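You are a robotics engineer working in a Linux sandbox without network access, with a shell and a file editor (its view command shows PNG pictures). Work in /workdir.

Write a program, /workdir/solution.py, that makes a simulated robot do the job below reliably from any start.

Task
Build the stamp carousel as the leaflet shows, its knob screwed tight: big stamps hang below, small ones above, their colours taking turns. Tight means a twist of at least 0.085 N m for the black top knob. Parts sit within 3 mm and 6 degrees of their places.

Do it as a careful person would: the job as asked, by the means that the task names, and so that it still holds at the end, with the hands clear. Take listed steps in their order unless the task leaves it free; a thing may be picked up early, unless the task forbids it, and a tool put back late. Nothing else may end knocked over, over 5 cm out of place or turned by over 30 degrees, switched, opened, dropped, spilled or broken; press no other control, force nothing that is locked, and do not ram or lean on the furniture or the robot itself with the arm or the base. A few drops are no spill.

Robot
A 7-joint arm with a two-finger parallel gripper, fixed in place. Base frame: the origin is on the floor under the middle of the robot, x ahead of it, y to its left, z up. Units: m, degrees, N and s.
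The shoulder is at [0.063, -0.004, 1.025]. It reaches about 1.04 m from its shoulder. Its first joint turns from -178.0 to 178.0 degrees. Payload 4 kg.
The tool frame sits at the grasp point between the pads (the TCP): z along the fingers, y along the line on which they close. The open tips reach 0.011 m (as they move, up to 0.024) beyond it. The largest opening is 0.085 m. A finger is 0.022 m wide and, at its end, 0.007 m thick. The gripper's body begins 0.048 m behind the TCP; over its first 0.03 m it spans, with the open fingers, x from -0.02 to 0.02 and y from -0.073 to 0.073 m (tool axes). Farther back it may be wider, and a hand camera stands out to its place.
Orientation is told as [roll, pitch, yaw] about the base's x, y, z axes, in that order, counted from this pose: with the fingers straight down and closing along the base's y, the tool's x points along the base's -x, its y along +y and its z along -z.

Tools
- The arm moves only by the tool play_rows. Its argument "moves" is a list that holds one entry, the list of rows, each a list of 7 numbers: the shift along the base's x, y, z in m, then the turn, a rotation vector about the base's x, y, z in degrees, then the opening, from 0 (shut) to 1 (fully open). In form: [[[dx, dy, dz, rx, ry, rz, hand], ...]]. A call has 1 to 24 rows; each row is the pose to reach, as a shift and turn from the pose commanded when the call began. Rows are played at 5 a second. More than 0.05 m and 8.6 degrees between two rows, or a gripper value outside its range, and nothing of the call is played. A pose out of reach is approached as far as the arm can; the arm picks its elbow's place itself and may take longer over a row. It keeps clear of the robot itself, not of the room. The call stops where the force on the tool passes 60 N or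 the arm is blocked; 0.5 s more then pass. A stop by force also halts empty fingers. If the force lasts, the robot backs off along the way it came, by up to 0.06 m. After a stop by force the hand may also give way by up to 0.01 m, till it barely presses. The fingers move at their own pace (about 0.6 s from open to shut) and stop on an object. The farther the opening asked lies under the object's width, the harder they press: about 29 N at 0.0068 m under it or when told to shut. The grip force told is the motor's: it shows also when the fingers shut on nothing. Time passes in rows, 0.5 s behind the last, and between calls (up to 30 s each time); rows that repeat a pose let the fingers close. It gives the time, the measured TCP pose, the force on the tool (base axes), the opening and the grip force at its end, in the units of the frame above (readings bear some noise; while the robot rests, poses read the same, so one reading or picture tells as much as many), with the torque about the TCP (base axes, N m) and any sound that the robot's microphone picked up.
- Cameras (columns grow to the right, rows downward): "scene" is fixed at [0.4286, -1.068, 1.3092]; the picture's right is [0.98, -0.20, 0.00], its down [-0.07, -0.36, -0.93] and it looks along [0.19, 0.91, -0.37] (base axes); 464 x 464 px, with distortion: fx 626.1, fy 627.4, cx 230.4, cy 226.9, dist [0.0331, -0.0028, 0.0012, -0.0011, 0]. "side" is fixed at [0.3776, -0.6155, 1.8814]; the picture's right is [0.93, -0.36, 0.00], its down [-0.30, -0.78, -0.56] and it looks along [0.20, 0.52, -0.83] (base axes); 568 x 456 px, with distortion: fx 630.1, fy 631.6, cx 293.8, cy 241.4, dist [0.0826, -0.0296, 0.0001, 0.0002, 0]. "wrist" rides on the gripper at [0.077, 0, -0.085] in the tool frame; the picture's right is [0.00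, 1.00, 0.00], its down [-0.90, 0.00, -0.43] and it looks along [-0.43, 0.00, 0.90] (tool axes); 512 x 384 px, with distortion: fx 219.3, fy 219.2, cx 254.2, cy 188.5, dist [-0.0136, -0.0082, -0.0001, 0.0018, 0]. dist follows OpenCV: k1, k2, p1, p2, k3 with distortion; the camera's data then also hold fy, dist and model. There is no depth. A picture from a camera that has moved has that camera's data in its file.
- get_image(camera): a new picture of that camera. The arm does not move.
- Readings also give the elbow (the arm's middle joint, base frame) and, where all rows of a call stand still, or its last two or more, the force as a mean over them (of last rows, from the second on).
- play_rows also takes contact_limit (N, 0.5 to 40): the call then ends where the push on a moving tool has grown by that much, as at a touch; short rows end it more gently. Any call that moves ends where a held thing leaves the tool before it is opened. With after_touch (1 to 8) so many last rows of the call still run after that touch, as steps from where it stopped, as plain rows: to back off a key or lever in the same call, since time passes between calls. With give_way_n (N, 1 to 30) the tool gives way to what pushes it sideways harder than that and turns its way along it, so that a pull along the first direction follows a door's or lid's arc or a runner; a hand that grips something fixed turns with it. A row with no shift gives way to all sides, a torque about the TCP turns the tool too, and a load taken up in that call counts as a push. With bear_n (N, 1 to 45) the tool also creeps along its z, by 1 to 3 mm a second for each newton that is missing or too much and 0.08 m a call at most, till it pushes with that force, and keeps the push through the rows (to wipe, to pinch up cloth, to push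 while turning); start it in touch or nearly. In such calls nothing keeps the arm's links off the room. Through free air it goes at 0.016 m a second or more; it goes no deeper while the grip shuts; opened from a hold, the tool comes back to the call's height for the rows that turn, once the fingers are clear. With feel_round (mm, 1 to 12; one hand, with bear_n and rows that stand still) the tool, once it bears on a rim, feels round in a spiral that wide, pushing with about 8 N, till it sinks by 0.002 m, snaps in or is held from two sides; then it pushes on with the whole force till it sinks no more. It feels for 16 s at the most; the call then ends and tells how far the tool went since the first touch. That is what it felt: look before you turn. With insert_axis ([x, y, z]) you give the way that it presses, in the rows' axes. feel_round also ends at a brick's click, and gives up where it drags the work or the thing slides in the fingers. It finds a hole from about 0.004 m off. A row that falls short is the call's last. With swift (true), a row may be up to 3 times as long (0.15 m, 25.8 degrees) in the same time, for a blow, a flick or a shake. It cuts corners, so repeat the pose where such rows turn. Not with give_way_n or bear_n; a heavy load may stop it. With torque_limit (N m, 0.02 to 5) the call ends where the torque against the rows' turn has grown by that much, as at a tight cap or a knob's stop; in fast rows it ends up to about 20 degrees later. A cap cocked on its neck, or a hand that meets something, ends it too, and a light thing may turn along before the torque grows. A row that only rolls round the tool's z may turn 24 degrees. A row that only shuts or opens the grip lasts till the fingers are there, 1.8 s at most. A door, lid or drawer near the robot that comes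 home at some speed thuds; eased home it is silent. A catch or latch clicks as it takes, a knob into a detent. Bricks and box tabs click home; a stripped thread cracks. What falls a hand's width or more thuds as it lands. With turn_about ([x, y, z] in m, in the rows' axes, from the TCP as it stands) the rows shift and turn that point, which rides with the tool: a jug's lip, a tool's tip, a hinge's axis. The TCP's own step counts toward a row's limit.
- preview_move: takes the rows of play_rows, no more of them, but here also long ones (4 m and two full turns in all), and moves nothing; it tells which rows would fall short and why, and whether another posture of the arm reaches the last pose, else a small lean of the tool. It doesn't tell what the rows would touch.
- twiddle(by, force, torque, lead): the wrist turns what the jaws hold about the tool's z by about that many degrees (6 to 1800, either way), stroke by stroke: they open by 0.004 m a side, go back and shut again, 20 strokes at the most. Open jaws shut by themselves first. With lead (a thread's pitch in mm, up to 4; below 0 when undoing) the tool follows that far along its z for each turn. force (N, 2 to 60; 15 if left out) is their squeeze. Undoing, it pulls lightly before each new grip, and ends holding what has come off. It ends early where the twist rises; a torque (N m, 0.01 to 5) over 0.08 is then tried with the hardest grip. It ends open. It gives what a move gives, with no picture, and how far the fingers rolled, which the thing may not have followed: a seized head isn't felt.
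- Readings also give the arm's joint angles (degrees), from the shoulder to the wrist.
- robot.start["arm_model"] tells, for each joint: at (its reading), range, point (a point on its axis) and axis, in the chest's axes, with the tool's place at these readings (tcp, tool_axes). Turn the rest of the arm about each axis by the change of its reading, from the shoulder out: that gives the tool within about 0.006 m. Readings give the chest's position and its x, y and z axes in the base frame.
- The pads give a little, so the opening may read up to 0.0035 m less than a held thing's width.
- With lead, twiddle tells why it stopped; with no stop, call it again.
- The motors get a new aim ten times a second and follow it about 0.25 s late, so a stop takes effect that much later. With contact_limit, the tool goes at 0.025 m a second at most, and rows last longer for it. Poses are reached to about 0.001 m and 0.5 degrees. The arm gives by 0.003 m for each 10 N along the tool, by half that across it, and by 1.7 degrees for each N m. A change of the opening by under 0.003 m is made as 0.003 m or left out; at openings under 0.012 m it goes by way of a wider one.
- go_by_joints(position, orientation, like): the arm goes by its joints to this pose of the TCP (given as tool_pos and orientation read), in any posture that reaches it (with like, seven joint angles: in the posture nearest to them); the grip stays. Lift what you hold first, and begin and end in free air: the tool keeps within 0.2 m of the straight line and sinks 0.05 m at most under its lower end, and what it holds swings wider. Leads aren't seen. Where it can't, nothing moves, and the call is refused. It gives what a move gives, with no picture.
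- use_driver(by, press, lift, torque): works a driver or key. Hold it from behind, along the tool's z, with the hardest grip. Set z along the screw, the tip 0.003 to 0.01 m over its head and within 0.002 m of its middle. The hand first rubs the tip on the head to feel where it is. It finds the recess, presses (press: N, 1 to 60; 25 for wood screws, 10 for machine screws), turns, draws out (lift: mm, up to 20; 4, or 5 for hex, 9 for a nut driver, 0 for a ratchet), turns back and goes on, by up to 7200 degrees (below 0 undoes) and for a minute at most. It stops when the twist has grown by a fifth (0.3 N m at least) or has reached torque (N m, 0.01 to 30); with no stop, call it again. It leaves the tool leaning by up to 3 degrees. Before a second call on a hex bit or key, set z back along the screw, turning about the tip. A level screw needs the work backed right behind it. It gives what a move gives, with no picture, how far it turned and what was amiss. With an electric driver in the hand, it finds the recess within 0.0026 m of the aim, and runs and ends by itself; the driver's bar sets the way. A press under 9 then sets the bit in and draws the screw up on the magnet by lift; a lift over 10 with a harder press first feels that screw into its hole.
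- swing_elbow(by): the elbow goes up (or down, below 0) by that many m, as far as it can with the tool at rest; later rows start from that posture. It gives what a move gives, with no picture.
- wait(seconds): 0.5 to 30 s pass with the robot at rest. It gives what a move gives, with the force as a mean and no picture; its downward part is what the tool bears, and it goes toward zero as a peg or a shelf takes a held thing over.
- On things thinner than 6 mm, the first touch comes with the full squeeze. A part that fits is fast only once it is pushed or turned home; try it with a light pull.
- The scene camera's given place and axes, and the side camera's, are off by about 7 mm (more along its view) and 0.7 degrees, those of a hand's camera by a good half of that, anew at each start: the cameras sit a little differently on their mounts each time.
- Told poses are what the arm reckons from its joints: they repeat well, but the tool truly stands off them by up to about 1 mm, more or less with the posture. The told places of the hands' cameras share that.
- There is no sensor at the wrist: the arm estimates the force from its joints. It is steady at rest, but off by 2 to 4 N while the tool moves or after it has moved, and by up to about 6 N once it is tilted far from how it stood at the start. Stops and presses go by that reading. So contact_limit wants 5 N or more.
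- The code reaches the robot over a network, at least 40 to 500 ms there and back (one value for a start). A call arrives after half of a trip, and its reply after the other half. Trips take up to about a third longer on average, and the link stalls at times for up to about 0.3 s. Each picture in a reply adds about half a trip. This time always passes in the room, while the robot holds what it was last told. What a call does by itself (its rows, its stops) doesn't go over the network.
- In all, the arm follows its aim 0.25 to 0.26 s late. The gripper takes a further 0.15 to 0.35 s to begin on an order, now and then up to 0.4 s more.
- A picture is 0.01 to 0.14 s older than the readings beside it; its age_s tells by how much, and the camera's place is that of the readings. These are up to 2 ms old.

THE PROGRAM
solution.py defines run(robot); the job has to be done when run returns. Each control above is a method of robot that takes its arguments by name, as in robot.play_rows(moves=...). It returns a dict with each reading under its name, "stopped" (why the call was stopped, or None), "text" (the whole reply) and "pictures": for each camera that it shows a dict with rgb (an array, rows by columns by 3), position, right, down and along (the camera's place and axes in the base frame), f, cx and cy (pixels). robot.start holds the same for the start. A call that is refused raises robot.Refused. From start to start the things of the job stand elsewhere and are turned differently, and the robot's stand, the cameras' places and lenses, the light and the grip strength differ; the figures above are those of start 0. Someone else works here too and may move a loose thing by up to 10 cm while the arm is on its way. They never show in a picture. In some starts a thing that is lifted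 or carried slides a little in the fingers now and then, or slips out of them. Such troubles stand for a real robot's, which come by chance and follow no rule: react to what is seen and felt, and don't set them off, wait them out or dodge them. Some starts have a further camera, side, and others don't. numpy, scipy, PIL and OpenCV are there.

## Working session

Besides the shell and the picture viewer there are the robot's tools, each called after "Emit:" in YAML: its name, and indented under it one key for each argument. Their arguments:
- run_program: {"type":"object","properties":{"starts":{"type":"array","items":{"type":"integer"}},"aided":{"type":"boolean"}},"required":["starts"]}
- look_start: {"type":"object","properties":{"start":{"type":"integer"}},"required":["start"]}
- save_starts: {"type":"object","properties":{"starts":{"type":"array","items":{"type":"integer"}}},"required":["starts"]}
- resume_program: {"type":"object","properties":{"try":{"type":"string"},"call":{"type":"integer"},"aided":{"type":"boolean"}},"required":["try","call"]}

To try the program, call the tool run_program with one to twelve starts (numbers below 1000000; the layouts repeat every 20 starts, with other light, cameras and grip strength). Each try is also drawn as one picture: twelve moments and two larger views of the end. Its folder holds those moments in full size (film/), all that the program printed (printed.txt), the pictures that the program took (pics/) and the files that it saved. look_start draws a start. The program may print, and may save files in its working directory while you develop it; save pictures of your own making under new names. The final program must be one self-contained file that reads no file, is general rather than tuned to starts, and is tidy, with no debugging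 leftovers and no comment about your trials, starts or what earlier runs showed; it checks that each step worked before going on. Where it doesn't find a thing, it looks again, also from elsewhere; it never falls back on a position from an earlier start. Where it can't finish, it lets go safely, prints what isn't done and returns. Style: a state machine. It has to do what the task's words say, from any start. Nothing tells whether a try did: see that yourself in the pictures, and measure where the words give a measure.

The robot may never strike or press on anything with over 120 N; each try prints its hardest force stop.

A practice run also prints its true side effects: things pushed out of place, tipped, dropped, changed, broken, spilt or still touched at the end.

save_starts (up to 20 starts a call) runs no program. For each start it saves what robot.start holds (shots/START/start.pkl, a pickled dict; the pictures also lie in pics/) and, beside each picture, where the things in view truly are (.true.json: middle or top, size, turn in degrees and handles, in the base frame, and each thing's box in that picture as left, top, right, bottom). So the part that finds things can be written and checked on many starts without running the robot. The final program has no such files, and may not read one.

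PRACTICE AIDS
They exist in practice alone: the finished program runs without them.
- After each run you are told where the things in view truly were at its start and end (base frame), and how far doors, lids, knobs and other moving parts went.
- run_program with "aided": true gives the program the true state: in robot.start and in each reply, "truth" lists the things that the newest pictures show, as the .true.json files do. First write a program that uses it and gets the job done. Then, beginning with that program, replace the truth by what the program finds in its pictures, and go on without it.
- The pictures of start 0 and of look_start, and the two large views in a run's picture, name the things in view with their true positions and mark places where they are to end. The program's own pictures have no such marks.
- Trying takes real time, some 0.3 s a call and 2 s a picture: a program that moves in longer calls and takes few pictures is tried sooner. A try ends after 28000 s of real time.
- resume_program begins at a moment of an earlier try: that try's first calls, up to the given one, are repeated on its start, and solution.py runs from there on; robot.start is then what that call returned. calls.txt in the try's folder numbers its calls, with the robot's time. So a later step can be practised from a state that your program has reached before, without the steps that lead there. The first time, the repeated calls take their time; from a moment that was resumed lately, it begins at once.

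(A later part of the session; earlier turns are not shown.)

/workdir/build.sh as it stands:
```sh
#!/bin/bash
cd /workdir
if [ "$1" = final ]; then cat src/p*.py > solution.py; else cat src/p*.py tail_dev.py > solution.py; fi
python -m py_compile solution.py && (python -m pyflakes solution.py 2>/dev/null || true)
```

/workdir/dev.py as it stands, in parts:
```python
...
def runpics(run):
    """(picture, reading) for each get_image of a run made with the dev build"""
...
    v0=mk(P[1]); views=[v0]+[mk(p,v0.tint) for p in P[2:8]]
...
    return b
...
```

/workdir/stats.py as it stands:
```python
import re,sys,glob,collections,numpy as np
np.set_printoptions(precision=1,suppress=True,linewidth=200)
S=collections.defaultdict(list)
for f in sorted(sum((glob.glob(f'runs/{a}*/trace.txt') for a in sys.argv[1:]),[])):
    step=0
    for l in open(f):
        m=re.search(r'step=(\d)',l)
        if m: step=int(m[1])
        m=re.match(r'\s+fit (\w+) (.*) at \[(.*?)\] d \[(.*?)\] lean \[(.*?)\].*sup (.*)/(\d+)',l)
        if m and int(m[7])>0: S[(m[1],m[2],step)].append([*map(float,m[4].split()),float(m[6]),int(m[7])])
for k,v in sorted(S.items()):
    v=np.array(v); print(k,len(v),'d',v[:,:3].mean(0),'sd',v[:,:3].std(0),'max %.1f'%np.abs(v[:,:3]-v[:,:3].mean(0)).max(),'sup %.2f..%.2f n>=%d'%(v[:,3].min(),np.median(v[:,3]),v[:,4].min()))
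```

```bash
        grasps = []
        for heading, tilt in holds:
            aim = aim_at(centre, grip_point_for(step, tilt, height), heading, tilt)
            if arm.reaches(aim, viewpoint(aim), shifted(aim, 80 * MM * UP)):
                room = clearance(carry(pose_of(aim), points), obstacles)
                if room > 1.5 * MM:
                    merit = min(room, ROOMY) - abs(heading) * 0.015 * MM - penalty
                    grasps.append(Grasp(merit, aim, holds is handy))
        if grasps:
            return max(grasps, key=lambda grasp: grasp.merit)
    return None


def upright_tilt(held):
    """The hand's tilt at which the part that it holds is upright."""
    return float(np.degrees(np.arctan2(held.axis[0], -held.axis[2])))


def plan_putting_down(arm, bench, held):
    """An aim that sets the held part on a free place of the board, from which it can be taken
    well. It is stood upright if the hand can lean that far. None if there is no such place."""
    kind, tilt, height = held.kind, upright_tilt(held), held.kind.grip_height
    spread = kind.radius
    if not -50 < tilt < 60:
        tilt, height, spread = tilt - np.copysign(90, tilt), kind.grip_width / 2, kind.grip_height
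    points, obstacles = hand_points(round((kind.grip_width + SPARE) / MM)), bench.obstacles()
    places = sorted(bench.places, key=lambda place: -min(clearance(place[None], obstacles, 0.2), spread + 30 * MM))
    best_merit, best_aim = -1.0, None
    for place in [place for place in places if not bench.is_in_way(standing(kind, place))][:40]:
        for heading in sorted(range(-150, 181, 30), key=abs):
            aim = aim_at(place + UP * height, held.point(kind.grip_height), heading, tilt)
            part = Part(kind, pose_of(aim) @ held.pose)
            if bench.is_in_way(part) or not arm.reaches(aim, shifted(aim, 120 * MM * UP)):
                continue
            room = min(clearance(carry(pose_of(aim), points), obstacles),
                       min(clearance(np.array([[x, y, bench.board]]), obstacles, 0.2) - radius
                           for x, y, radius, _ in part.columns()))
            grasp = room > 4 * MM and plan_grasp(arm, bench, part)
            merit = grasp.merit + min(room, ROOMY) if grasp else -0.5
            if merit > 1.6 * ROOMY:
                return aim
            if room > 4 * MM and merit > best_merit:
                best_merit, best_aim = merit, aim
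    return best_aim
E
cat > src/p7_job.py <<'E'


# --------------------------------------------------------------------------------- job

# Aims from which the hand looks for the foot.
LOOKOUTS = ((0.55, 0.02, 1.05, 0, 25), (0.5, 0.25, 1.1, 0, 30), (0.5, -0.25, 1.1, 0, 30),
            (0.65, 0.0, 1.15, 0, 35))
# Aims from the foot: those that calibrate the camera, and those that show the loose parts.
CALIBRATION_ROUND = ((-0.13, 0, 0.19, 0, 25), (-0.10, 0.17, 0.14, -60, 40),
                     (-0.13, 0.07, 0.14, -45, 0), (-0.12, 0, 0.13, 0, 55),
                     (-0.13, -0.07, 0.14, 45, 0), (-0.10, -0.17, 0.14, 60, 40))
SURVEY_ROUND = ((-0.14, 0, 0.28, 0, 25), (-0.13, -0.16, 0.24, 0, 25), (-0.13, 0.17, 0.24, 0, 25))
WIDER_ROUND = ((-0.10, 0.33, 0.24, 0, 25), (0, 0.17, 0.24, -50, 35), (-0.2, 0, 0.24, 0, 15),
               (0, -0.17, 0.24, 20, 35), (-0.10, -0.30, 0.24, 0, 25))

CARRY_HEIGHT = 70 * MM      # over the board: clear of the tallest loose part
TIGHT = 0.17                # N m, twice what is asked, as the readings are rough
PATIENCE = 9                # setbacks in a row


class State(Enum):
    START = auto()          # find the foot, calibrate, find the parts
    CHOOSE = auto()         # decide which part to take
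    GRASP = auto()
    THREAD = auto()         # sleeves, washers and wheels go over the rod
    HANG = auto()           # a stamp goes into a fork ...
    PARK = auto()           # ... turns the wheel on, and is let down
    REGRIP = auto()         # a stamp that already hangs is taken, to turn the wheel on
    MOUNT = auto()          # the knob goes onto the rod's tip ...
    SCREW = auto()          # ... is run down ...
    TIGHTEN = auto()        # ... and made tight
    CHECK = auto()          # look whether the part is in its place
    PUT_DOWN = auto()       # set the held part where it can be taken better
    RECOVER = auto()        # get the hand free after a setback
    SURVEY = auto()         # find everything anew
    FINISH = auto()
    GIVE_UP = auto()
    DONE = auto()


PLACING = {"sleeve": State.THREAD, "washer": State.THREAD, "wheel": State.THREAD,
           "stamp": State.HANG, "knob": State.MOUNT}


class Builder:
    """The state machine. Each state is a method that returns the next state."""

    def __init__(self, robot):
        self.robot, self.arm = robot, Arm(robot)
        self.bench = None
        self.tint = None            # the board's colour in the camera
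        self.target = None          # the part that is to be taken
        self.held = None            # the part in the hand, posed in the tool frame
        self.setbacks = 0           # since a part last went into its place

    def run(self):
        state = State.START
        while state is not State.DONE:
            try:
                state = getattr(self, state.name.lower())()
            except (Setback, self.robot.Refused) as trouble:
                state = self.after(trouble, state)

    def after(self, trouble, state):
        """The state that follows a trouble."""
        print(f"Setback in {state.name}: {trouble}")
        self.setbacks += 1
        if self.arm.held_width is None:
            self.held = None
        if self.setbacks > PATIENCE or state is State.FINISH:
            return State.GIVE_UP
        return State.RECOVER if self.bench else State.START

    # ---- seeing

    def look(self):
        return View(self.robot.get_image(camera="wrist")["pictures"]["wrist"], self.arm, self.tint)

    def look_round(self, bench, aims):
        views = []
        for aim in aims:
            opening = None if self.held else FULL_OPENING
            self.travel(self.free_above(shifted(np.array(aim, float), bench.rod), opening, bench), opening, bench)
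            view = self.look()
            views.append(view.behind(carry(view.tool, self.held.bulk())) if self.held else view)
        return views

    def look_at_work(self):
        """Measures how the part sits in the hand, and tracks the carousel."""
        view, kind = self.look(), self.held.kind
        part = Part(SHADED_WASHER if kind is WASHER else kind, view.tool @ self.held.pose)
        if kind is not KNOB:        # black between black fingers shows too badly
            across = view.tool[:3, 1]
            ahead = np.cross(across, UP)
            freedom = shifts(1.5 * MM, ahead, UP) + shifts(0.3 * MM, across)
            if kind.rim:
                freedom += turns(4, across) + turns(1, ahead) + turns(3, UP)
            seen = fit(part, [view], freedom)
            slide = seen.position - part.position
            if not kind.rim and np.linalg.norm(slide) < 2.5 * MM:   # as much error as slide
                seen.pose = frame(-slide / 2) @ seen.pose
            if seen.support > 0.35:
                part, self.held = seen, Part(kind, np.linalg.inv(view.tool) @ seen.pose)
        return self.bench.track(view.behind(part.bulk()))

    # ---- moving

    def free_air(self, opening, bench):
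        """A test for aims: whether the hand, with what it holds, is well clear of everything."""
        widths = {round(width / MM) for width in (self.arm.width, opening) if width is not None}
        bulk = np.concatenate([hand_points(width) for width in widths] + ([self.held.bulk()] if self.held else []))
        obstacles = bench.obstacles()

        def is_free(aim):
            points = carry(pose_of(aim), bulk)
            return (points[:, 2].min() > bench.board + CARRY_HEIGHT and not self.arm.is_cramped(aim)
                    and clearance(points, obstacles) > ROOMY)
        return is_free

    def free_above(self, aim, opening=None, bench=None):
        """The lowest aim in free air, at or over the given one."""
        is_free = self.free_air(opening, bench or self.bench)
        while not is_free(aim):
            aim = shifted(aim, 5 * MM * UP)
        return aim

    def travel(self, aim, opening=None, bench=None):
        """Goes up, across and down to an aim, no higher than it takes to clear everything."""
        is_free = self.free_air(opening, bench or self.bench)
        start, end = self.arm.aim.copy(), aim.copy()
        start[2] = end[2] = max(start[2], end[2])
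        while not all(is_free(on_way) for on_way in [start] + between(start, end, 15 * MM)):
            start[2] = end[2] = start[2] + 10 * MM
        if start[2] > self.arm.aim[2] + MM:
            self.arm.move(start)
        if opening is not None:
            self.arm.opening = opening
        self.arm.move(end, end, aim, aim)

    def back_off(self, distance):
        self.arm.settle(shifted(self.arm.aim, -distance * self.arm.pose[:3, 2]))

    # ---- holding

    def take(self, part, aim):
        """Lowers the open hand over a part and grips it."""
        kind = part.kind
        self.travel(shifted(aim, UP * max(20 * MM, kind.height - kind.grip_height + 14 * MM)))
        if not self.arm.feel(aim) and self.arm.aim[2] > aim[2] + 1.5 * MM:
            raise Setback("the hand met something on its way down")
        self.arm.settle(aim)
        if not self.arm.grip(kind.grip_width):
            self.arm.open(kind.grip_width + SPARE)
            raise Setback(f"the fingers missed the {kind.name}")
        pose = np.linalg.inv(self.arm.pose) @ part.pose
        pose[1, 3] -= carry(pose, UP * kind.grip_height)[1]     # the pads centre it
        self.held = Part(kind, pose)

    def let_go(self):
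        width, self.held = self.held.kind.grip_width, None
        self.arm.open(width + 11 * MM)

    def holding_at(self, point, heading=0.0, height=0.0):
        """The aim that holds the part upright, with that height of its axis at `point`."""
        return aim_at(point, self.held.point(height), heading, upright_tilt(self.held))

    def held_height(self):
        """Height of the held part's underside over the board."""
        return carry(self.arm.pose, self.held.position)[2] - self.bench.board

    def bring_over_rod(self, heading):
        """Carries the part to just over the rod's tip, with a look at both on the way."""
        if self.held.kind.rim:      # near the rod, a wheel would hide the carousel
            self.travel(self.free_above(self.arm.aim))
            self.look_at_work()
        short = level(heading) * max(30 * MM, upright_tilt(self.held) * 1.8 * MM)
        self.travel(self.holding_at(self.bench.rod - short + UP * (ROD_TOP + 12 * MM), heading))
        self.look_at_work()
        over = self.holding_at(self.bench.rod + UP * (ROD_TOP + 4 * MM), heading)
        self.arm.move(shifted(over, 5 * MM * UP))
        self.arm.settle(over)

    def lower_to(self, height, step):
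        """Lowers the part's underside to a height. Tells whether it got there untouched."""
        drop = self.held_height() - height
        return drop < 0.5 * MM or self.arm.feel(shifted(self.arm.aim, -drop * UP), step=step)

    def work_down(self, seat):
        """Lowers the part along the rod till it bears on its seat, feeling round where it catches."""
        for _ in range(5):
            if (self.lower_to(ROD_SHOULDER - 5 * MM, 2 * MM) and self.lower_to(seat + 6 * MM, 10 * MM)
                    and self.lower_to(seat - 6 * MM, 2 * MM)):
                raise Setback("the part found no seat")
            if self.held_height() > seat + 2.5 * MM:
                self.arm.feel_round()
            if self.held_height() < seat + 2.5 * MM:
                return
        if self.held_height() > ROD_SHOULDER - 3 * MM:
            raise Setback("the part does not go over the rod's tip")

    # ---- states

    def start(self):
        self.arm.opening = FULL_OPENING
        self.arm.move(shifted(self.arm.aim, UP * max(1.08 - self.arm.aim[2], 0)))
        for lookout in LOOKOUTS:
            self.arm.swing(np.array(lookout, float))
            view = self.look()
            foot = find_foot(view)
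            if foot:
                break
        else:
            raise Setback("the foot is nowhere to be seen")
        self.tint = view.tint
        views = [view] + self.look_round(Bench(foot), CALIBRATION_ROUND)
        mount = calibrate(views, [foot]).mount
        marks = [part for kind in (BIG_WHEEL, SMALL_WHEEL)
                 for part in surest(search(views, kind, standing_guesses, foot.position[2]))[:1]]
        self.arm.calibration = calibrate(views, [foot] + marks, mount)
        self.bench = Bench(foot)
        self.bench.take_stock(views)
        self.bench.map_board()
        return State.CHOOSE

    def choose(self):
        bench = self.bench
        if bench.done == len(STEPS):
            return State.FINISH
        if bench.kind.family == "stamp":
            bench.fork = round((ENTRY + 15 - bench.wheel.yaw) / 60) % 6
            if bench.forks[bench.fork]:
                return State.REGRIP
        merits = {}
        for part in bench.loose:
            in_way = bench.is_in_way(part) and self.setbacks < PATIENCE / 2
            grasp = (in_way or part.kind is bench.kind) and plan_grasp(self.arm, bench, part)
            if grasp:
                merits[part] = (in_way, part.support > GOOD, part.upright,
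                                grasp.merit - 0.005 * apart(part.position, bench.rod))
        if not merits:
            raise Setback(f"no {bench.kind.name} is to be seen within reach")
        self.target = max(merits, key=merits.get)
        return State.GRASP

    def grasp(self):
        bench, part = self.bench, self.target
        opening = part.kind.grip_width + SPARE
        self.travel(self.free_above(viewpoint(plan_grasp(self.arm, bench, part).aim), opening), opening)
        view = self.look()
        seen = fit(part, [view], table_freedom(part))
        if seen.support < FAIR or apart(seen.position, part.position) > 8 * MM:
            raise Setback(f"the {part.kind.name} is not where it was")
        part.pose = seen.pose
        bench.notice_strays(view)
        grasp = plan_grasp(self.arm, bench, part)
        if not grasp:
            raise Setback(f"there is no room to take the {part.kind.name}")
        bench.loose.remove(part)
        self.take(part, grasp.aim)
        self.arm.move(shifted(grasp.aim, 20 * MM * UP), step=10 * MM)
        if grasp.handy and part.upright and part.kind is bench.kind:
            return PLACING[part.kind.family]
        return State.PUT_DOWN

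    def thread(self):
        kind, seat, heading = self.held.kind, self.bench.step.seat, 0.0
        if kind.rim:
            yaw = bearing((hand_rotation(0, self.arm.aim[4]) @ self.held.pose[:3, :3])[:, 0])
            heading = wrap(ENTRY + self.bench.yaw - yaw, 60)
        self.bring_over_rod(heading)
        try:
            self.work_down(seat)
        except Slipped:
            if self.held_height() > ROD_SHOULDER:
                raise
            self.arm.open(kind.grip_width + SPARE)      # it has run down the rod by itself
            self.lower_to(seat + 3 * MM, 10 * MM)
        self.let_go()
        self.back_off(55 * MM)
        return State.CHECK

    def hang(self):
        bench, kind = self.bench, self.held.kind
        wheel = bench.wheel.kind

        def neck_at(radius):
            return self.holding_at(bench.fork_point(radius), height=kind.sink - 11 * MM)

        self.travel(neck_at(wheel.radius + kind.radius + 5 * MM))
        if not self.look_at_work():
            raise Setback("the wheel is not in view")
        mouth = neck_at(wheel.radius + 7 * MM)
        self.arm.settle(mouth)
        if not self.arm.feel(neck_at(wheel.seat), force=6):
            self.arm.settle(neck_at(wheel.radius + kind.radius + 5 * MM))
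            raise Setback("the stamp did not go into its fork")
        return State.PARK

    def park(self):
        bench, kind, wheel = self.bench, self.held.kind, self.bench.wheel
        now, end = (wheel.yaw + 60 * bench.fork) % 360, PARKED + bench.yaw

        def over_seat(angle, lift):
            seat = wheel.point(PLATE) + (wheel.kind.seat + 0.5 * MM) * level(angle)
            return self.holding_at(seat, height=kind.sink - lift)

        angles = np.linspace(now, end, int(abs(end - now) / 4) + 2)[1:]
        if not self.arm.feel(*(over_seat(angle, 10 * MM) for angle in angles), force=9):
            raise Setback("the wheel does not turn")
        bench.wheel = standing(wheel.kind, wheel.position, wheel.yaw + end - now)
        self.arm.settle(over_seat(end, 3.5 * MM))
        self.let_go()
        self.back_off(30 * MM)
        return State.CHECK

    def regrip(self):
        bench, kind = self.bench, self.bench.forks[self.bench.fork]

        def aim_for(stamp):
            return aim_at(stamp.point(kind.grip_height), np.array(bench.step.grip_point) * MM, 0, bench.step.tilt)

        stamp = standing(kind, bench.fork_point(bench.wheel.kind.seat) - UP * kind.sink)
        self.travel(self.free_above(viewpoint(aim_for(stamp))), kind.grip_width + 11 * MM)
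        view = self.look()
        bench.track(view)
        stamp = bench.hung_stamp([view], kind, bench.fork)
        if not stamp:
            raise Setback("the stamp is not in its fork")
        self.take(stamp, aim_for(stamp))
        self.arm.settle(shifted(self.arm.aim, 9 * MM * UP))
        return State.PARK

    def mount(self):
        self.bring_over_rod(self.arm.aim[3])
        if self.arm.feel(shifted(self.arm.aim, -14 * MM * UP), force=5, step=1.5 * MM):
            raise Setback("the knob missed the rod")
        if self.held_height() > ROD_TOP - 1.3 * MM:
            self.arm.feel_round()
        if apart(carry(self.arm.pose, self.held.position), self.bench.rod) > 3 * MM:
            raise Setback("the knob did not find the rod's tip")
        return State.SCREW

    def screw(self):
        self.held = None
        for _ in range(5):
            stopped = self.arm.twiddle(by=900, force=15, torque=0.12, lead=1.0)
            if self.arm.width < KNOB.grip_width:
                raise Setback("the knob is not on the rod")
            self.arm.settle(np.array([*self.bench.rod[:2], *self.arm.aim[2:4], 0]))
            if stopped:
                return State.TIGHTEN
        raise Setback("the knob does not run down")

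    def tighten(self):
        """Turns the knob on by single degrees, till the wrist feels that it is tight."""
        def twist():
            self.arm.move(self.arm.aim - (0, 0, 0, 1, 0))
            return self.arm.reading["torque"][2]

        self.arm.settle(self.arm.aim - (0, 0, 0, min(self.arm.roll, 0), 0))
        idle = np.mean([twist() for _ in range(6)])
        if not self.arm.grip(KNOB.grip_width):
            raise Setback("the knob is not on the rod")
        twists = [twist() for _ in range(3)]
        while np.mean(twists[-3:]) - idle < TIGHT:
            if len(twists) > 25:
                raise Setback("the knob does not come tight")
            twists.append(twist())
        self.arm.open(KNOB.grip_width + SPARE)
        self.back_off(45 * MM)
        return State.CHECK

    def check(self):
        bench, kind, view = self.bench, self.bench.kind, self.look()
        if not kind.rim:
            bench.track(view)
        if kind.family == "stamp":
            stamp = bench.hung_stamp([view], kind, bench.fork)
            if not stamp:
                raise Setback("the stamp is not in its fork")
            known, bench.forks[bench.fork] = bench.forks[bench.fork], kind
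            seat = bench.fork_point(bench.wheel.kind.seat) - UP * kind.sink
            if not known and np.linalg.norm(stamp.position - seat) > 2.6 * MM:
                return State.REGRIP
            if all(bench.forks) and kind is bench.step.kinds[1]:
                bench.finish_step()
            elif known:
                self.setbacks += 1
                return State.CHOOSE
        elif kind is SLEEVE:        # its seat was felt, and the washer's height will confirm it
            bench.finish_step()
        else:
            part = bench.on_rod([view])
            if not bench.is_seated(part):
                raise Setback(f"the {kind.name} is not in its place")
            bench.finish_step(part)
        self.setbacks = 0
        return State.CHOOSE

    def put_down(self):
        self.set_down()
        self.setbacks += 1
        return State.CHOOSE if self.setbacks <= PATIENCE else State.GIVE_UP

    def set_down(self):
        aim = plan_putting_down(self.arm, self.bench, self.held)
        if aim is None:
            raise Setback(f"there is no room to put the {self.held.kind.name} down")
        self.travel(shifted(aim, 15 * MM * UP))
        self.arm.feel(shifted(aim, -6 * MM * UP), force=5, step=1.5 * MM)
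        part = Part(self.held.kind, pose_of(aim) @ self.held.pose)
        self.let_go()
        self.arm.settle(shifted(aim, 30 * MM * UP))
        self.bench.loose.append(part)

    def free_hand(self):
        """Leaves a stamp in the fork that it is in, and rises into free air."""
        bench = self.bench
        if not self.held:
            self.arm.open(max(self.arm.width, KNOB.grip_width + 8 * MM))
        elif self.held.kind.family == "stamp" and bench.wheel and self.held_height() < bench.step.seat + 20 * MM:
            if apart(carry(self.arm.pose, self.held.position), bench.rod) < bench.wheel.kind.radius:
                self.let_go()
        self.arm.settle(self.free_above(self.arm.aim))

    def recover(self):
        self.free_hand()
        return State.SURVEY

    def survey(self):
        bench = self.bench
        views = self.look_round(bench, SURVEY_ROUND)
        if not bench.wheel:
            for foot in surest(search(views, FOOT, standing_guesses, bench.board))[:1]:
                bench.rod = foot.position
        elif bench.kind.family == "stamp":
            bench.recount_forks(views)
        bench.take_stock(views)
        if self.held:
            retry = self.held.kind is bench.kind and self.setbacks % 2 == 1 and abs(
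                upright_tilt(self.held) - bench.step.tilt) < 8
            return PLACING[bench.kind.family] if retry else State.PUT_DOWN
        if bench.shortage() > 0:
            part = bench.kind.family in ("washer", "wheel", "knob") and bench.on_rod(views)
            if part and part.kind is KNOB:
                grip_point = np.array(bench.step.grip_point) * MM
                aim = aim_at(np.append(bench.rod[:2], part.point(KNOB.grip_height)[2]), grip_point, -90, 0)
                self.travel(aim, KNOB.grip_width + SPARE)
                return State.SCREW
            if part and bench.is_seated(part):
                bench.finish_step(part)
            else:
                bench.take_stock(views + self.look_round(bench, WIDER_ROUND))
        return State.CHOOSE

    def finish(self):
        self.travel(shifted(np.array(SURVEY_ROUND[0], float), self.bench.rod))
        print("The carousel is built, and its knob is tight.")
        return State.DONE

    def give_up(self):
        """Sets down what the hand holds, gets clear, and tells what is left."""
        if self.bench:
            with suppress(Setback, self.robot.Refused):
                self.free_hand()
                if self.held:
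                    self.set_down()
                self.arm.settle(self.free_above(self.arm.aim))
        left = STEPS[self.bench.done:] if self.bench else STEPS
        print("Not done:", ", ".join(step.name for step in left) or "moving the hand away")
        return State.DONE


def run(robot):
    Builder(robot).run()
E
python - <<'E'
def sub(p,a,b):
    s=open(p).read(); assert s.count(a)==1,(p,a,s.count(a)); open(p,'w').write(s.replace(a,b))
p='/workdir/src/p1_models.py'
sub(p,'import copy\n','import copy\nfrom collections import Counter\nfrom contextlib import suppress\n')
sub(p,'''def clearance(points, columns):
    """The least gap between some points and upright cylinders (x, y, radius, top)."""
    columns = np.array(columns)
    points = points[points[:, 2] < columns[:, 3].max() + 30 * MM]
    aside = np.hypot(points[:, :1] - columns[:, 0], points[:, 1:2] - columns[:, 1]) - columns[:, 2]
    return float(np.maximum(aside, points[:, 2:] - columns[:, 3]).min(initial=30 * MM))''','''def clearance(points, columns, enough=30 * MM):
    """The least gap between some points and upright cylinders (x, y, radius, top)."""
    columns = np.array(columns)
    points = points[points[:, 2] < columns[:, 3].max() + enough]
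    aside = np.hypot(points[:, :1] - columns[:, 0], points[:, 1:2] - columns[:, 1]) - columns[:, 2]
    return float(np.maximum(aside, points[:, 2:] - columns[:, 3]).min(initial=enough))''')
p='/workdir/tail_dev.py'
s=open(p).read()
a=s.index('def _wrap'); b=s.index('for _s in State')
s=s[:a]+'''def _wrap(name):
    f = getattr(Builder, name)
    def g(self, *a):
        b = self.bench
        _say('%s t=%s step=%d fork=%d' % (name.upper(), self.arm.reading['time_s'], b.done if b else 0, b.fork if b else 0), *a)
        r = f(self, *a); b = self.bench
        if name == 'grasp' and b.strays: _say('   STRAYS', [(p.kind.name, p.upright, p.position.round(3).tolist(), round(p.support, 2)) for p in b.strays])
        if name in ('start', 'survey'): _say('   rod', b.rod.round(4), 'yaw %.1f' % b.yaw, [k and k.colour for k in b.forks], '; '.join('%s%s %s %.2f' % (p.kind.name.replace(' stamp', ''), '' if p.upright else ' LYING %d' % bearing(p.axis), (p.position * 1000).round().astype(int).tolist(), p.support) for p in b.loose))
        return r
    setattr(Builder, name, g)
'''+s[b:]
s=s.replace("if who not in ('search', 'find_foot', '<listcomp>', '<genexpr>'):","if who == '<genexpr>': who = sys._getframe(2).f_code.co_name\n    if who not in ('search', 'find_foot', '<listcomp>'):")
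s=s.replace("'calls', self.robot.n - n, ","").replace("if 'sound' in k or 'hear' in k or 'roll' in k or 'fe' in k}","if 'sound' in k or 'hear' in k or 'roll' in k or 'went' in k}")
s=s.replace("_CALLS.append(('start', {}, s._strip(robot.start)))","_CALLS.append(('start', {}, s._strip(robot.start))); s.hook = None")
open(p,'w').write(s)
p='/workdir/dev.py'
s=open(p).read()
s=s.replace("def mk(e,tint=None,mount=np.eye(4),drift=np.zeros(3)): return View(e[0],e[1],tint,mount,drift)","""class _R: pass
_R.start=pickle.load(open('/workdir/runs/012_start0/calls.pkl','rb'))[0][2]
def mkarm(reading,cal=Calibration()):
    a=Arm(_R); a.reading=dict(_R.start,**reading); a.calibration=cal; return a
def mk(e,tint=None,cal=Calibration()): return View(e[0],mkarm(e[1],cal),tint)""")
a=s.index('def startup'); b=s.index('def mvec')
s=s[:a]+'''def startup(P,stock=True):
    v0=mk(P[1]); views=[v0]+[mk(p,v0.tint) for p in P[2:8]]
    foot=find_foot(v0); mount=calibrate(views,[foot]).mount
    marks=[p for k in (BIG_WHEEL,SMALL_WHEEL) for p in surest(search(views,k,standing_guesses,foot.position[2]))[:1]]
    cal=calibrate(views,[foot]+marks,mount); b=Bench(foot); b.cal=cal; b.views=views; b.tint=v0.tint
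    if stock: b.take_stock(views); b.map_board()
    return b
'''+s[b:]
open(p,'w').write(s)
E
./build.sh; cat > t.py <<'E'
from dev import *
TR={1:(716,49),2:(714,36),3:(723,13),4:(719,64),5:(720,52),6:(717,32),7:(727,21),8:(710,21),9:(725,57),10:(720,21),11:(715,50),12:(723,42)}
from multiprocessing import Pool
def f(s):
    P=runpics(f'013_start{s}'); t=time.time(); b=startup(P); t=time.time()-t; arm=mkarm(P[1][1]); G=[]
    for p in b.loose:
        if p.kind in (SLEEVE,WASHER): g=plan_grasp(arm,b,p); G.append((round(g.merit*1000),int(g.aim[3]),int(g.aim[4])))
    return '%d board %.1f rod err %s dj %s n=%d min %.2f t=%.1f places %d way %d %s'%(s,b.board*1000,(b.rod[:2]*1000-TR[s]).round(1),np.degrees(b.cal.offsets).round(2)[1:6],len(b.loose),min(p.support for p in b.loose),t,len(b.places),sum(map(b.is_in_way,b.loose)),G)
print('\n'.join(Pool(2).map(f,TR)))
E
python t.py
```

```text
1 board 744.1 rod err [-0.6 -0.3] dj [-0.    0.02  0.01  0.   -0.01] n=19 min 0.92 t=4.5 places 214 way 0 [(9, -30, 52), (9, 30, 52), (4, 105, 52), (5, -90, 52)]
2 board 743.9 rod err [0.5 0.1] dj [ 0.02  0.   -0.01  0.   -0.01] n=19 min 0.85 t=5.9 places 221 way 0 [(9, 30, 52), (9, -30, 52), (5, 90, 52), (5, -90, 52)]
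3 board 744.4 rod err [-0.  1.] dj [ 0.02 -0.07  0.06  0.04 -0.02] n=19 min 0.91 t=5.1 places 215 way 0 [(9, 30, 52), (9, 15, 52), (4, 105, 52), (5, -90, 52)]
4 board 744.1 rod err [ 0.  -0.1] dj [ 0.06 -0.04  0.04 -0.1   0.02] n=19 min 0.92 t=4.4 places 225 way 0 [(9, 0, 52), (9, -30, 52), (5, 90, 52), (5, -90, 52)]
5 board 744.5 rod err [0.1 0.2] dj [0.2  0.   0.03 0.05 0.05] n=19 min 0.86 t=5.2 places 224 way 0 [(9, 30, 52), (9, -30, 52), (5, 90, 52), (5, -90, 52)]
6 board 743.8 rod err [-0.2  0.6] dj [ 0.04  0.09 -0.09 -0.08  0.1 ] n=19 min 0.90 t=4.9 places 215 way 0 [(9, 30, 52), (9, -30, 52), (4, 105, 52), (5, -90, 52)]
7 board 744.2 rod err [-0.2 -0.2] dj [ 0.02  0.   -0.03  0.02 -0.  ] n=19 min 0.91 t=4.9 places 215 way 0 [(9, 30, 52), (9, 15, 52), (5, -90, 52), (4, 90, 52)]
8 board 743.8 rod err [0.3 0.1] dj [ 0.06 -0.02  0.02  0.03 -0.02] n=19 min 0.90 t=4.7 places 215 way 0 [(9, -30, 52), (9, 30, 52), (4, 105, 52), (5, -90, 52)]
9 board 744.4 rod err [-0.5 -0.1] dj [ 0.01  0.01  0.01  0.01 -0.  ] n=19 min 0.90 t=4.5 places 216 way 0 [(9, 30, 52), (9, -30, 52), (4, 105, 52), (5, -90, 52)]
10 board 743.8 rod err [-0.  -0.6] dj [0.02 0.01 0.02 0.03 0.  ] n=19 min 0.88 t=4.7 places 228 way 0 [(9, 15, 52), (9, 30, 52), (5, 90, 52), (5, -90, 52)]
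11 board 744.5 rod err [ 0.  -0.5] dj [-0.02  0.01 -0.01 -0.01  0.01] n=19 min 0.88 t=6.2 places 223 way 0 [(9, -30, 52), (9, 30, 52), (5, 90, 52), (5, -90, 52)]
12 board 743.8 rod err [-0.3 -0.4] dj [-0.02  0.01 -0.03  0.06  0.03] n=19 min 0.88 t=3.9 places 218 way 0 [(9, -30, 52), (9, 30, 52), (5, 90, 52), (5, -90, 52)]
```

```bash
cd /workdir
ls src; ./build.sh && wc -l solution.py
```

```text
p1_models.py
p2_vision.py
p3_search.py
p4_arm.py
p5_bench.py
p6_plans.py
p7_job.py
1632 solution.py
```

Emit:
run_program:
  starts: [5,7,8,9]

```text
start 5: the program ran to its end; ended at 675 s after 383 calls; force stops 0; side effects: none; picture: runs/016_start5/film.png
truly, at the start (base frame, m): carousel foot middle [0.72, 0.052, 0.841], turned -91.0 degrees; steel sleeve middle [0.571, 0.116, 0.772], turned -91.0 degrees; white washer middle [0.624, 0.116, 0.754], turned -91.0 degrees; big stamp wheel middle [0.739, 0.227, 0.756], turned -91.0 degrees; big red stamp middle [0.625, 0.182, 0.773], turned -91.0 degrees; big blue stamp middle [0.567, 0.183, 0.773], turned -91.0 degrees; big red stamp middle [0.625, 0.244, 0.773], turned -91.0 degrees; big blue stamp middle [0.567, 0.245, 0.773], turned -91.0 degrees; big red stamp middle [0.568, 0.307, 0.773], turned -91.0 degrees; big blue stamp middle [0.626, 0.306, 0.773], turned -91.0 degrees; steel sleeve middle [0.569, -0.007, 0.772], turned -91.0 degrees; white washer middle [0.622, -0.008, 0.754], turned -91.0 degrees; small stamp wheel middle [0.742, -0.113, 0.756], turned -91.0 degrees; small green stamp middle [0.621, -0.074, 0.768], turned -91.0 degrees; small yellow stamp middle [0.563, -0.073, 0.768], turned -91.0 degrees; small green stamp middle [0.62, -0.136, 0.768], turned -91.0 degrees
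truly, at the end (base frame, m): carousel foot middle [0.72, 0.052, 0.841], turned -91.0 degrees; steel sleeve middle [0.72, 0.052, 0.788], turned -121.0 degrees; white washer middle [0.72, 0.052, 0.817], turned 28.0 degrees; big stamp wheel middle [0.72, 0.052, 0.831], turned -92.0 degrees; big red stamp middle [0.67, 0.083, 0.81], turned -151.0 degrees; big blue stamp middle [0.722, 0.111, 0.81], turned 149.0 degrees; big red stamp middle [0.771, 0.08, 0.81], turned 90.0 degrees; big blue stamp middle [0.77, 0.022, 0.81], turned 30.0 degrees; big red stamp middle [0.719, -0.005, 0.81], turned -30.0 degrees; big blue stamp middle [0.669, 0.024, 0.81], turned -90.0 degrees; steel sleeve middle [0.72, 0.053, 0.871], turned -91.0 degrees; white washer middle [0.622, -0.008, 0.754], turned -91.0 degrees; small stamp wheel middle [0.742, -0.113, 0.756], turned -91.0 degrees; small green stamp middle [0.621, -0.074, 0.768], turned -91.0 degrees; small yellow stamp middle [0.563, -0.073, 0.768], turned -91.0 degrees; small green stamp middle [0.62, -0.136, 0.768], turned -91.0 degrees
Setback in CHECK: the washer is not in its place
Setback in THREAD: the arm stopped short
Setback in CHOOSE: no sleeve is to be seen within reach
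Setback in GRASP: the sleeve is not where it was
Setback in CHOOSE: no sleeve is to be seen within reach
Setback in CHOOSE: no sleeve is to be seen within reach
Setback in GRASP: the sleeve is not where it was
Setback in CHOOSE: no sleeve is to be seen within reach
Setback in CHOOSE: no sleeve is to be seen within reach
Setback in GRASP: the hand met something on its way down
Setback in CHOOSE: no sleeve is to be seen within reach
Not done: the upper sleeve, the upper washer, the small wheel, the small stamps, the knob

start 7: the program ran to its end; ended at 831 s after 394 calls; force stops 0; side effects: none; picture: runs/016_start7/film.png
truly, at the start (base frame, m): carousel foot middle [0.727, 0.021, 0.841], turned -89.0 degrees; steel sleeve middle [0.575, 0.079, 0.772], turned -89.0 degrees; white washer middle [0.628, 0.08, 0.754], turned -89.0 degrees; big stamp wheel middle [0.74, 0.196, 0.756], turned -89.0 degrees; big red stamp middle [0.627, 0.146, 0.773], turned -89.0 degrees; big blue stamp middle [0.569, 0.145, 0.773], turned -89.0 degrees; big red stamp middle [0.625, 0.208, 0.773], turned -89.0 degrees; big blue stamp middle [0.567, 0.207, 0.773], turned -89.0 degrees; big red stamp middle [0.566, 0.269, 0.773], turned -89.0 degrees; big blue stamp middle [0.624, 0.27, 0.773], turned -89.0 degrees; steel sleeve middle [0.579, -0.045, 0.772], turned -89.0 degrees; white washer middle [0.632, -0.043, 0.754], turned -89.0 degrees; small stamp wheel middle [0.756, -0.143, 0.756], turned -89.0 degrees; small green stamp middle [0.633, -0.109, 0.768], turned -89.0 degrees; small yellow stamp middle [0.575, -0.111, 0.768], turned -89.0 degrees; small green stamp middle [0.635, -0.171, 0.768], turned -89.0 degrees
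truly, at the end (base frame, m): carousel foot middle [0.727, 0.021, 0.841], turned -89.0 degrees; steel sleeve middle [0.727, 0.021, 0.871], turned -87.0 degrees; white washer middle [0.727, 0.021, 0.817], turned 63.0 degrees; big stamp wheel middle [0.727, 0.021, 0.831], turned -88.0 degrees; big red stamp middle [0.676, 0.048, 0.81], turned -150.0 degrees; big blue stamp middle [0.725, 0.08, 0.81], turned 151.0 degrees; big red stamp middle [0.777, 0.053, 0.81], turned 92.0 degrees; big blue stamp middle [0.779, -0.006, 0.81], turned 33.0 degrees; big red stamp middle [0.73, -0.037, 0.81], turned -27.0 degrees; big blue stamp middle [0.678, -0.011, 0.81], turned -87.0 degrees; steel sleeve middle [0.727, 0.021, 0.788], turned -103.0 degrees; white washer middle [0.727, 0.02, 0.9], turned -166.0 degrees; small stamp wheel middle [0.727, 0.021, 0.914], turned -90.0 degrees; small green stamp middle [0.692, 0.041, 0.896], turned -149.0 degrees; small yellow stamp middle [0.726, 0.06, 0.896], turned 149.0 degrees; small green stamp middle [0.761, 0.041, 0.896], turned 90.0 degrees
Setback in MOUNT: the arm stopped short
Setback in SURVEY: the arm stopped short
Setback in SURVEY: the arm stopped short
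Setback in SURVEY: the arm stopped short
Setback in SURVEY: the arm stopped short
The carousel is built, and its knob is tight.

start 8: the program ran to its end; ended at 540 s after 368 calls; force stops 0; side effects: none; picture: runs/016_start8/film.png
truly, at the start (base frame, m): carousel foot middle [0.71, 0.021, 0.841], turned -88.0 degrees; steel sleeve middle [0.559, 0.079, 0.772], turned -88.0 degrees; white washer middle [0.612, 0.08, 0.754], turned -88.0 degrees; big stamp wheel middle [0.722, 0.196, 0.756], turned -88.0 degrees; big red stamp middle [0.61, 0.146, 0.773], turned -88.0 degrees; big blue stamp middle [0.552, 0.144, 0.773], turned -88.0 degrees; big red stamp middle [0.608, 0.208, 0.773], turned -88.0 degrees; big blue stamp middle [0.55, 0.206, 0.773], turned -88.0 degrees; big red stamp middle [0.548, 0.268, 0.773], turned -88.0 degrees; big blue stamp middle [0.606, 0.27, 0.773], turned -88.0 degrees; steel sleeve middle [0.562, -0.045, 0.772], turned -88.0 degrees; white washer middle [0.615, -0.044, 0.754], turned -88.0 degrees; small stamp wheel middle [0.74, -0.143, 0.756], turned -88.0 degrees; small green stamp middle [0.617, -0.11, 0.768], turned -88.0 degrees; small yellow stamp middle [0.559, -0.111, 0.768], turned -88.0 degrees; small green stamp middle [0.619, -0.172, 0.768], turned -88.0 degrees
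truly, at the end (base frame, m): carousel foot middle [0.711, 0.019, 0.841], turned -87.0 degrees; steel sleeve middle [0.666, 0.029, 0.828], turned -77.0 degrees; white washer middle [0.712, 0.019, 0.818], turned 55.0 degrees; big stamp wheel middle [0.711, 0.019, 0.831], turned -89.0 degrees; big red stamp middle [0.66, 0.047, 0.808], turned -150.0 degrees; big blue stamp middle [0.71, 0.078, 0.81], turned 151.0 degrees; big red stamp middle [0.759, 0.047, 0.812], turned 88.0 degrees; big blue stamp middle [0.76, -0.007, 0.812], turned 35.0 degrees; big red stamp middle [0.712, -0.038, 0.81], turned -29.0 degrees; big blue stamp middle [0.661, -0.011, 0.809], turned -91.0 degrees; steel sleeve middle [0.711, 0.019, 0.788], turned -100.0 degrees; white washer middle [0.549, 0.124, 0.745], turned -90.0 degrees; small stamp wheel middle [0.74, -0.143, 0.756], turned -88.0 degrees; small green stamp middle [0.617, -0.11, 0.768], turned -88.0 degrees; small yellow stamp middle [0.559, -0.111, 0.768], turned -88.0 degrees; small green stamp middle [0.619, -0.172, 0.768], turned -88.0 degrees
Setback in CHECK: the washer is not in its place
Setback in HANG: the part slipped out of the fingers
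Setback in THREAD: the part found no seat
Setback in THREAD: the part found no seat
Setback in THREAD: the part found no seat
Setback in THREAD: the part found no seat
Setback in THREAD: the part found no seat
Setback in THREAD: the part found no seat
Not done: the upper washer, the small wheel, the small stamps, the knob

start 9: the program ran to its end; ended at 811 s after 398 calls; force stops 0; side effects: none; picture: runs/016_start9/film.png
truly, at the start (base frame, m): carousel foot middle [0.725, 0.057, 0.841], turned -87.0 degrees; steel sleeve middle [0.572, 0.111, 0.772], turned -87.0 degrees; white washer middle [0.625, 0.114, 0.754], turned -87.0 degrees; big stamp wheel middle [0.732, 0.233, 0.756], turned -87.0 degrees; big red stamp middle [0.621, 0.18, 0.773], turned -87.0 degrees; big blue stamp middle [0.563, 0.177, 0.773], turned -87.0 degrees; big red stamp middle [0.618, 0.242, 0.773], turned -87.0 degrees; big blue stamp middle [0.56, 0.239, 0.773], turned -87.0 degrees; big red stamp middle [0.557, 0.301, 0.773], turned -87.0 degrees; big blue stamp middle [0.615, 0.304, 0.773], turned -87.0 degrees; steel sleeve middle [0.578, -0.013, 0.772], turned -87.0 degrees; white washer middle [0.631, -0.01, 0.754], turned -87.0 degrees; small stamp wheel middle [0.758, -0.106, 0.756], turned -87.0 degrees; small green stamp middle [0.635, -0.076, 0.768], turned -87.0 degrees; small yellow stamp middle [0.577, -0.079, 0.768], turned -87.0 degrees; small green stamp middle [0.638, -0.138, 0.768], turned -87.0 degrees
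truly, at the end (base frame, m): carousel foot middle [0.725, 0.057, 0.841], turned -87.0 degrees; steel sleeve middle [0.725, 0.057, 0.788], turned -117.0 degrees; white washer middle [0.725, 0.057, 0.9], turned -127.0 degrees; big stamp wheel middle [0.725, 0.057, 0.831], turned -85.0 degrees; big red stamp middle [0.672, 0.082, 0.81], turned -147.0 degrees; big blue stamp middle [0.721, 0.115, 0.81], turned 152.0 degrees; big red stamp middle [0.773, 0.089, 0.81], turned 93.0 degrees; big blue stamp middle [0.778, 0.032, 0.81], turned 35.0 degrees; big red stamp middle [0.731, -0.001, 0.81], turned -26.0 degrees; big blue stamp middle [0.677, 0.023, 0.81], turned -86.0 degrees; steel sleeve middle [0.725, 0.057, 0.871], turned -84.0 degrees; white washer middle [0.725, 0.057, 0.817], turned -144.0 degrees; small stamp wheel middle [0.725, 0.057, 0.914], turned -88.0 degrees; small green stamp middle [0.69, 0.074, 0.896], turned -147.0 degrees; small yellow stamp middle [0.724, 0.095, 0.896], turned 150.0 degrees; small green stamp middle [0.76, 0.077, 0.896], turned 91.0 degrees
Setback in CHECK: the washer is not in its place
Setback in MOUNT: the arm stopped short
Setback in SURVEY: the arm stopped short
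Setback in SURVEY: the arm stopped short
Setback in SURVEY: the arm stopped short
Setback in SURVEY: the arm stopped short
The carousel is built, and its knob is tight.
```

```bash
cd /workdir && ls && ls runs | tail -30 && wc -l src/*
```

```text
__pycache__
arm2.py
build.sh
cal.pkl
cal0.py
cal_ref.pkl
dev.py
exp1.py
exp2.py
exp3.py
exp4.py
exp5.py
exp6.py
exp7.py
exp8.py
exp9.py
lib0.py
m0.npy
pics
runs
shapefit.py
shots
solution.py
src
src_v1
start0
stats.py
t.py
t2.py
tail_dev.py
util.py
v
008_start0
009_start0
010_start0
011_start0
011_start10
011_start11
011_start12
011_start14
011_start2
011_start6
011_start7
012_start0
013_start1
013_start10
013_start11
013_start12
013_start2
013_start3
013_start4
013_start5
013_start6
013_start7
013_start8
013_start9
014_start5
015_start9
016_start5
016_start7
016_start8
016_start9
  282 src/p1_models.py
  242 src/p2_vision.py
  126 src/p3_search.py
  170 src/p4_arm.py
  195 src/p5_bench.py
   85 src/p6_plans.py
  475 src/p7_job.py
 1575 total
```

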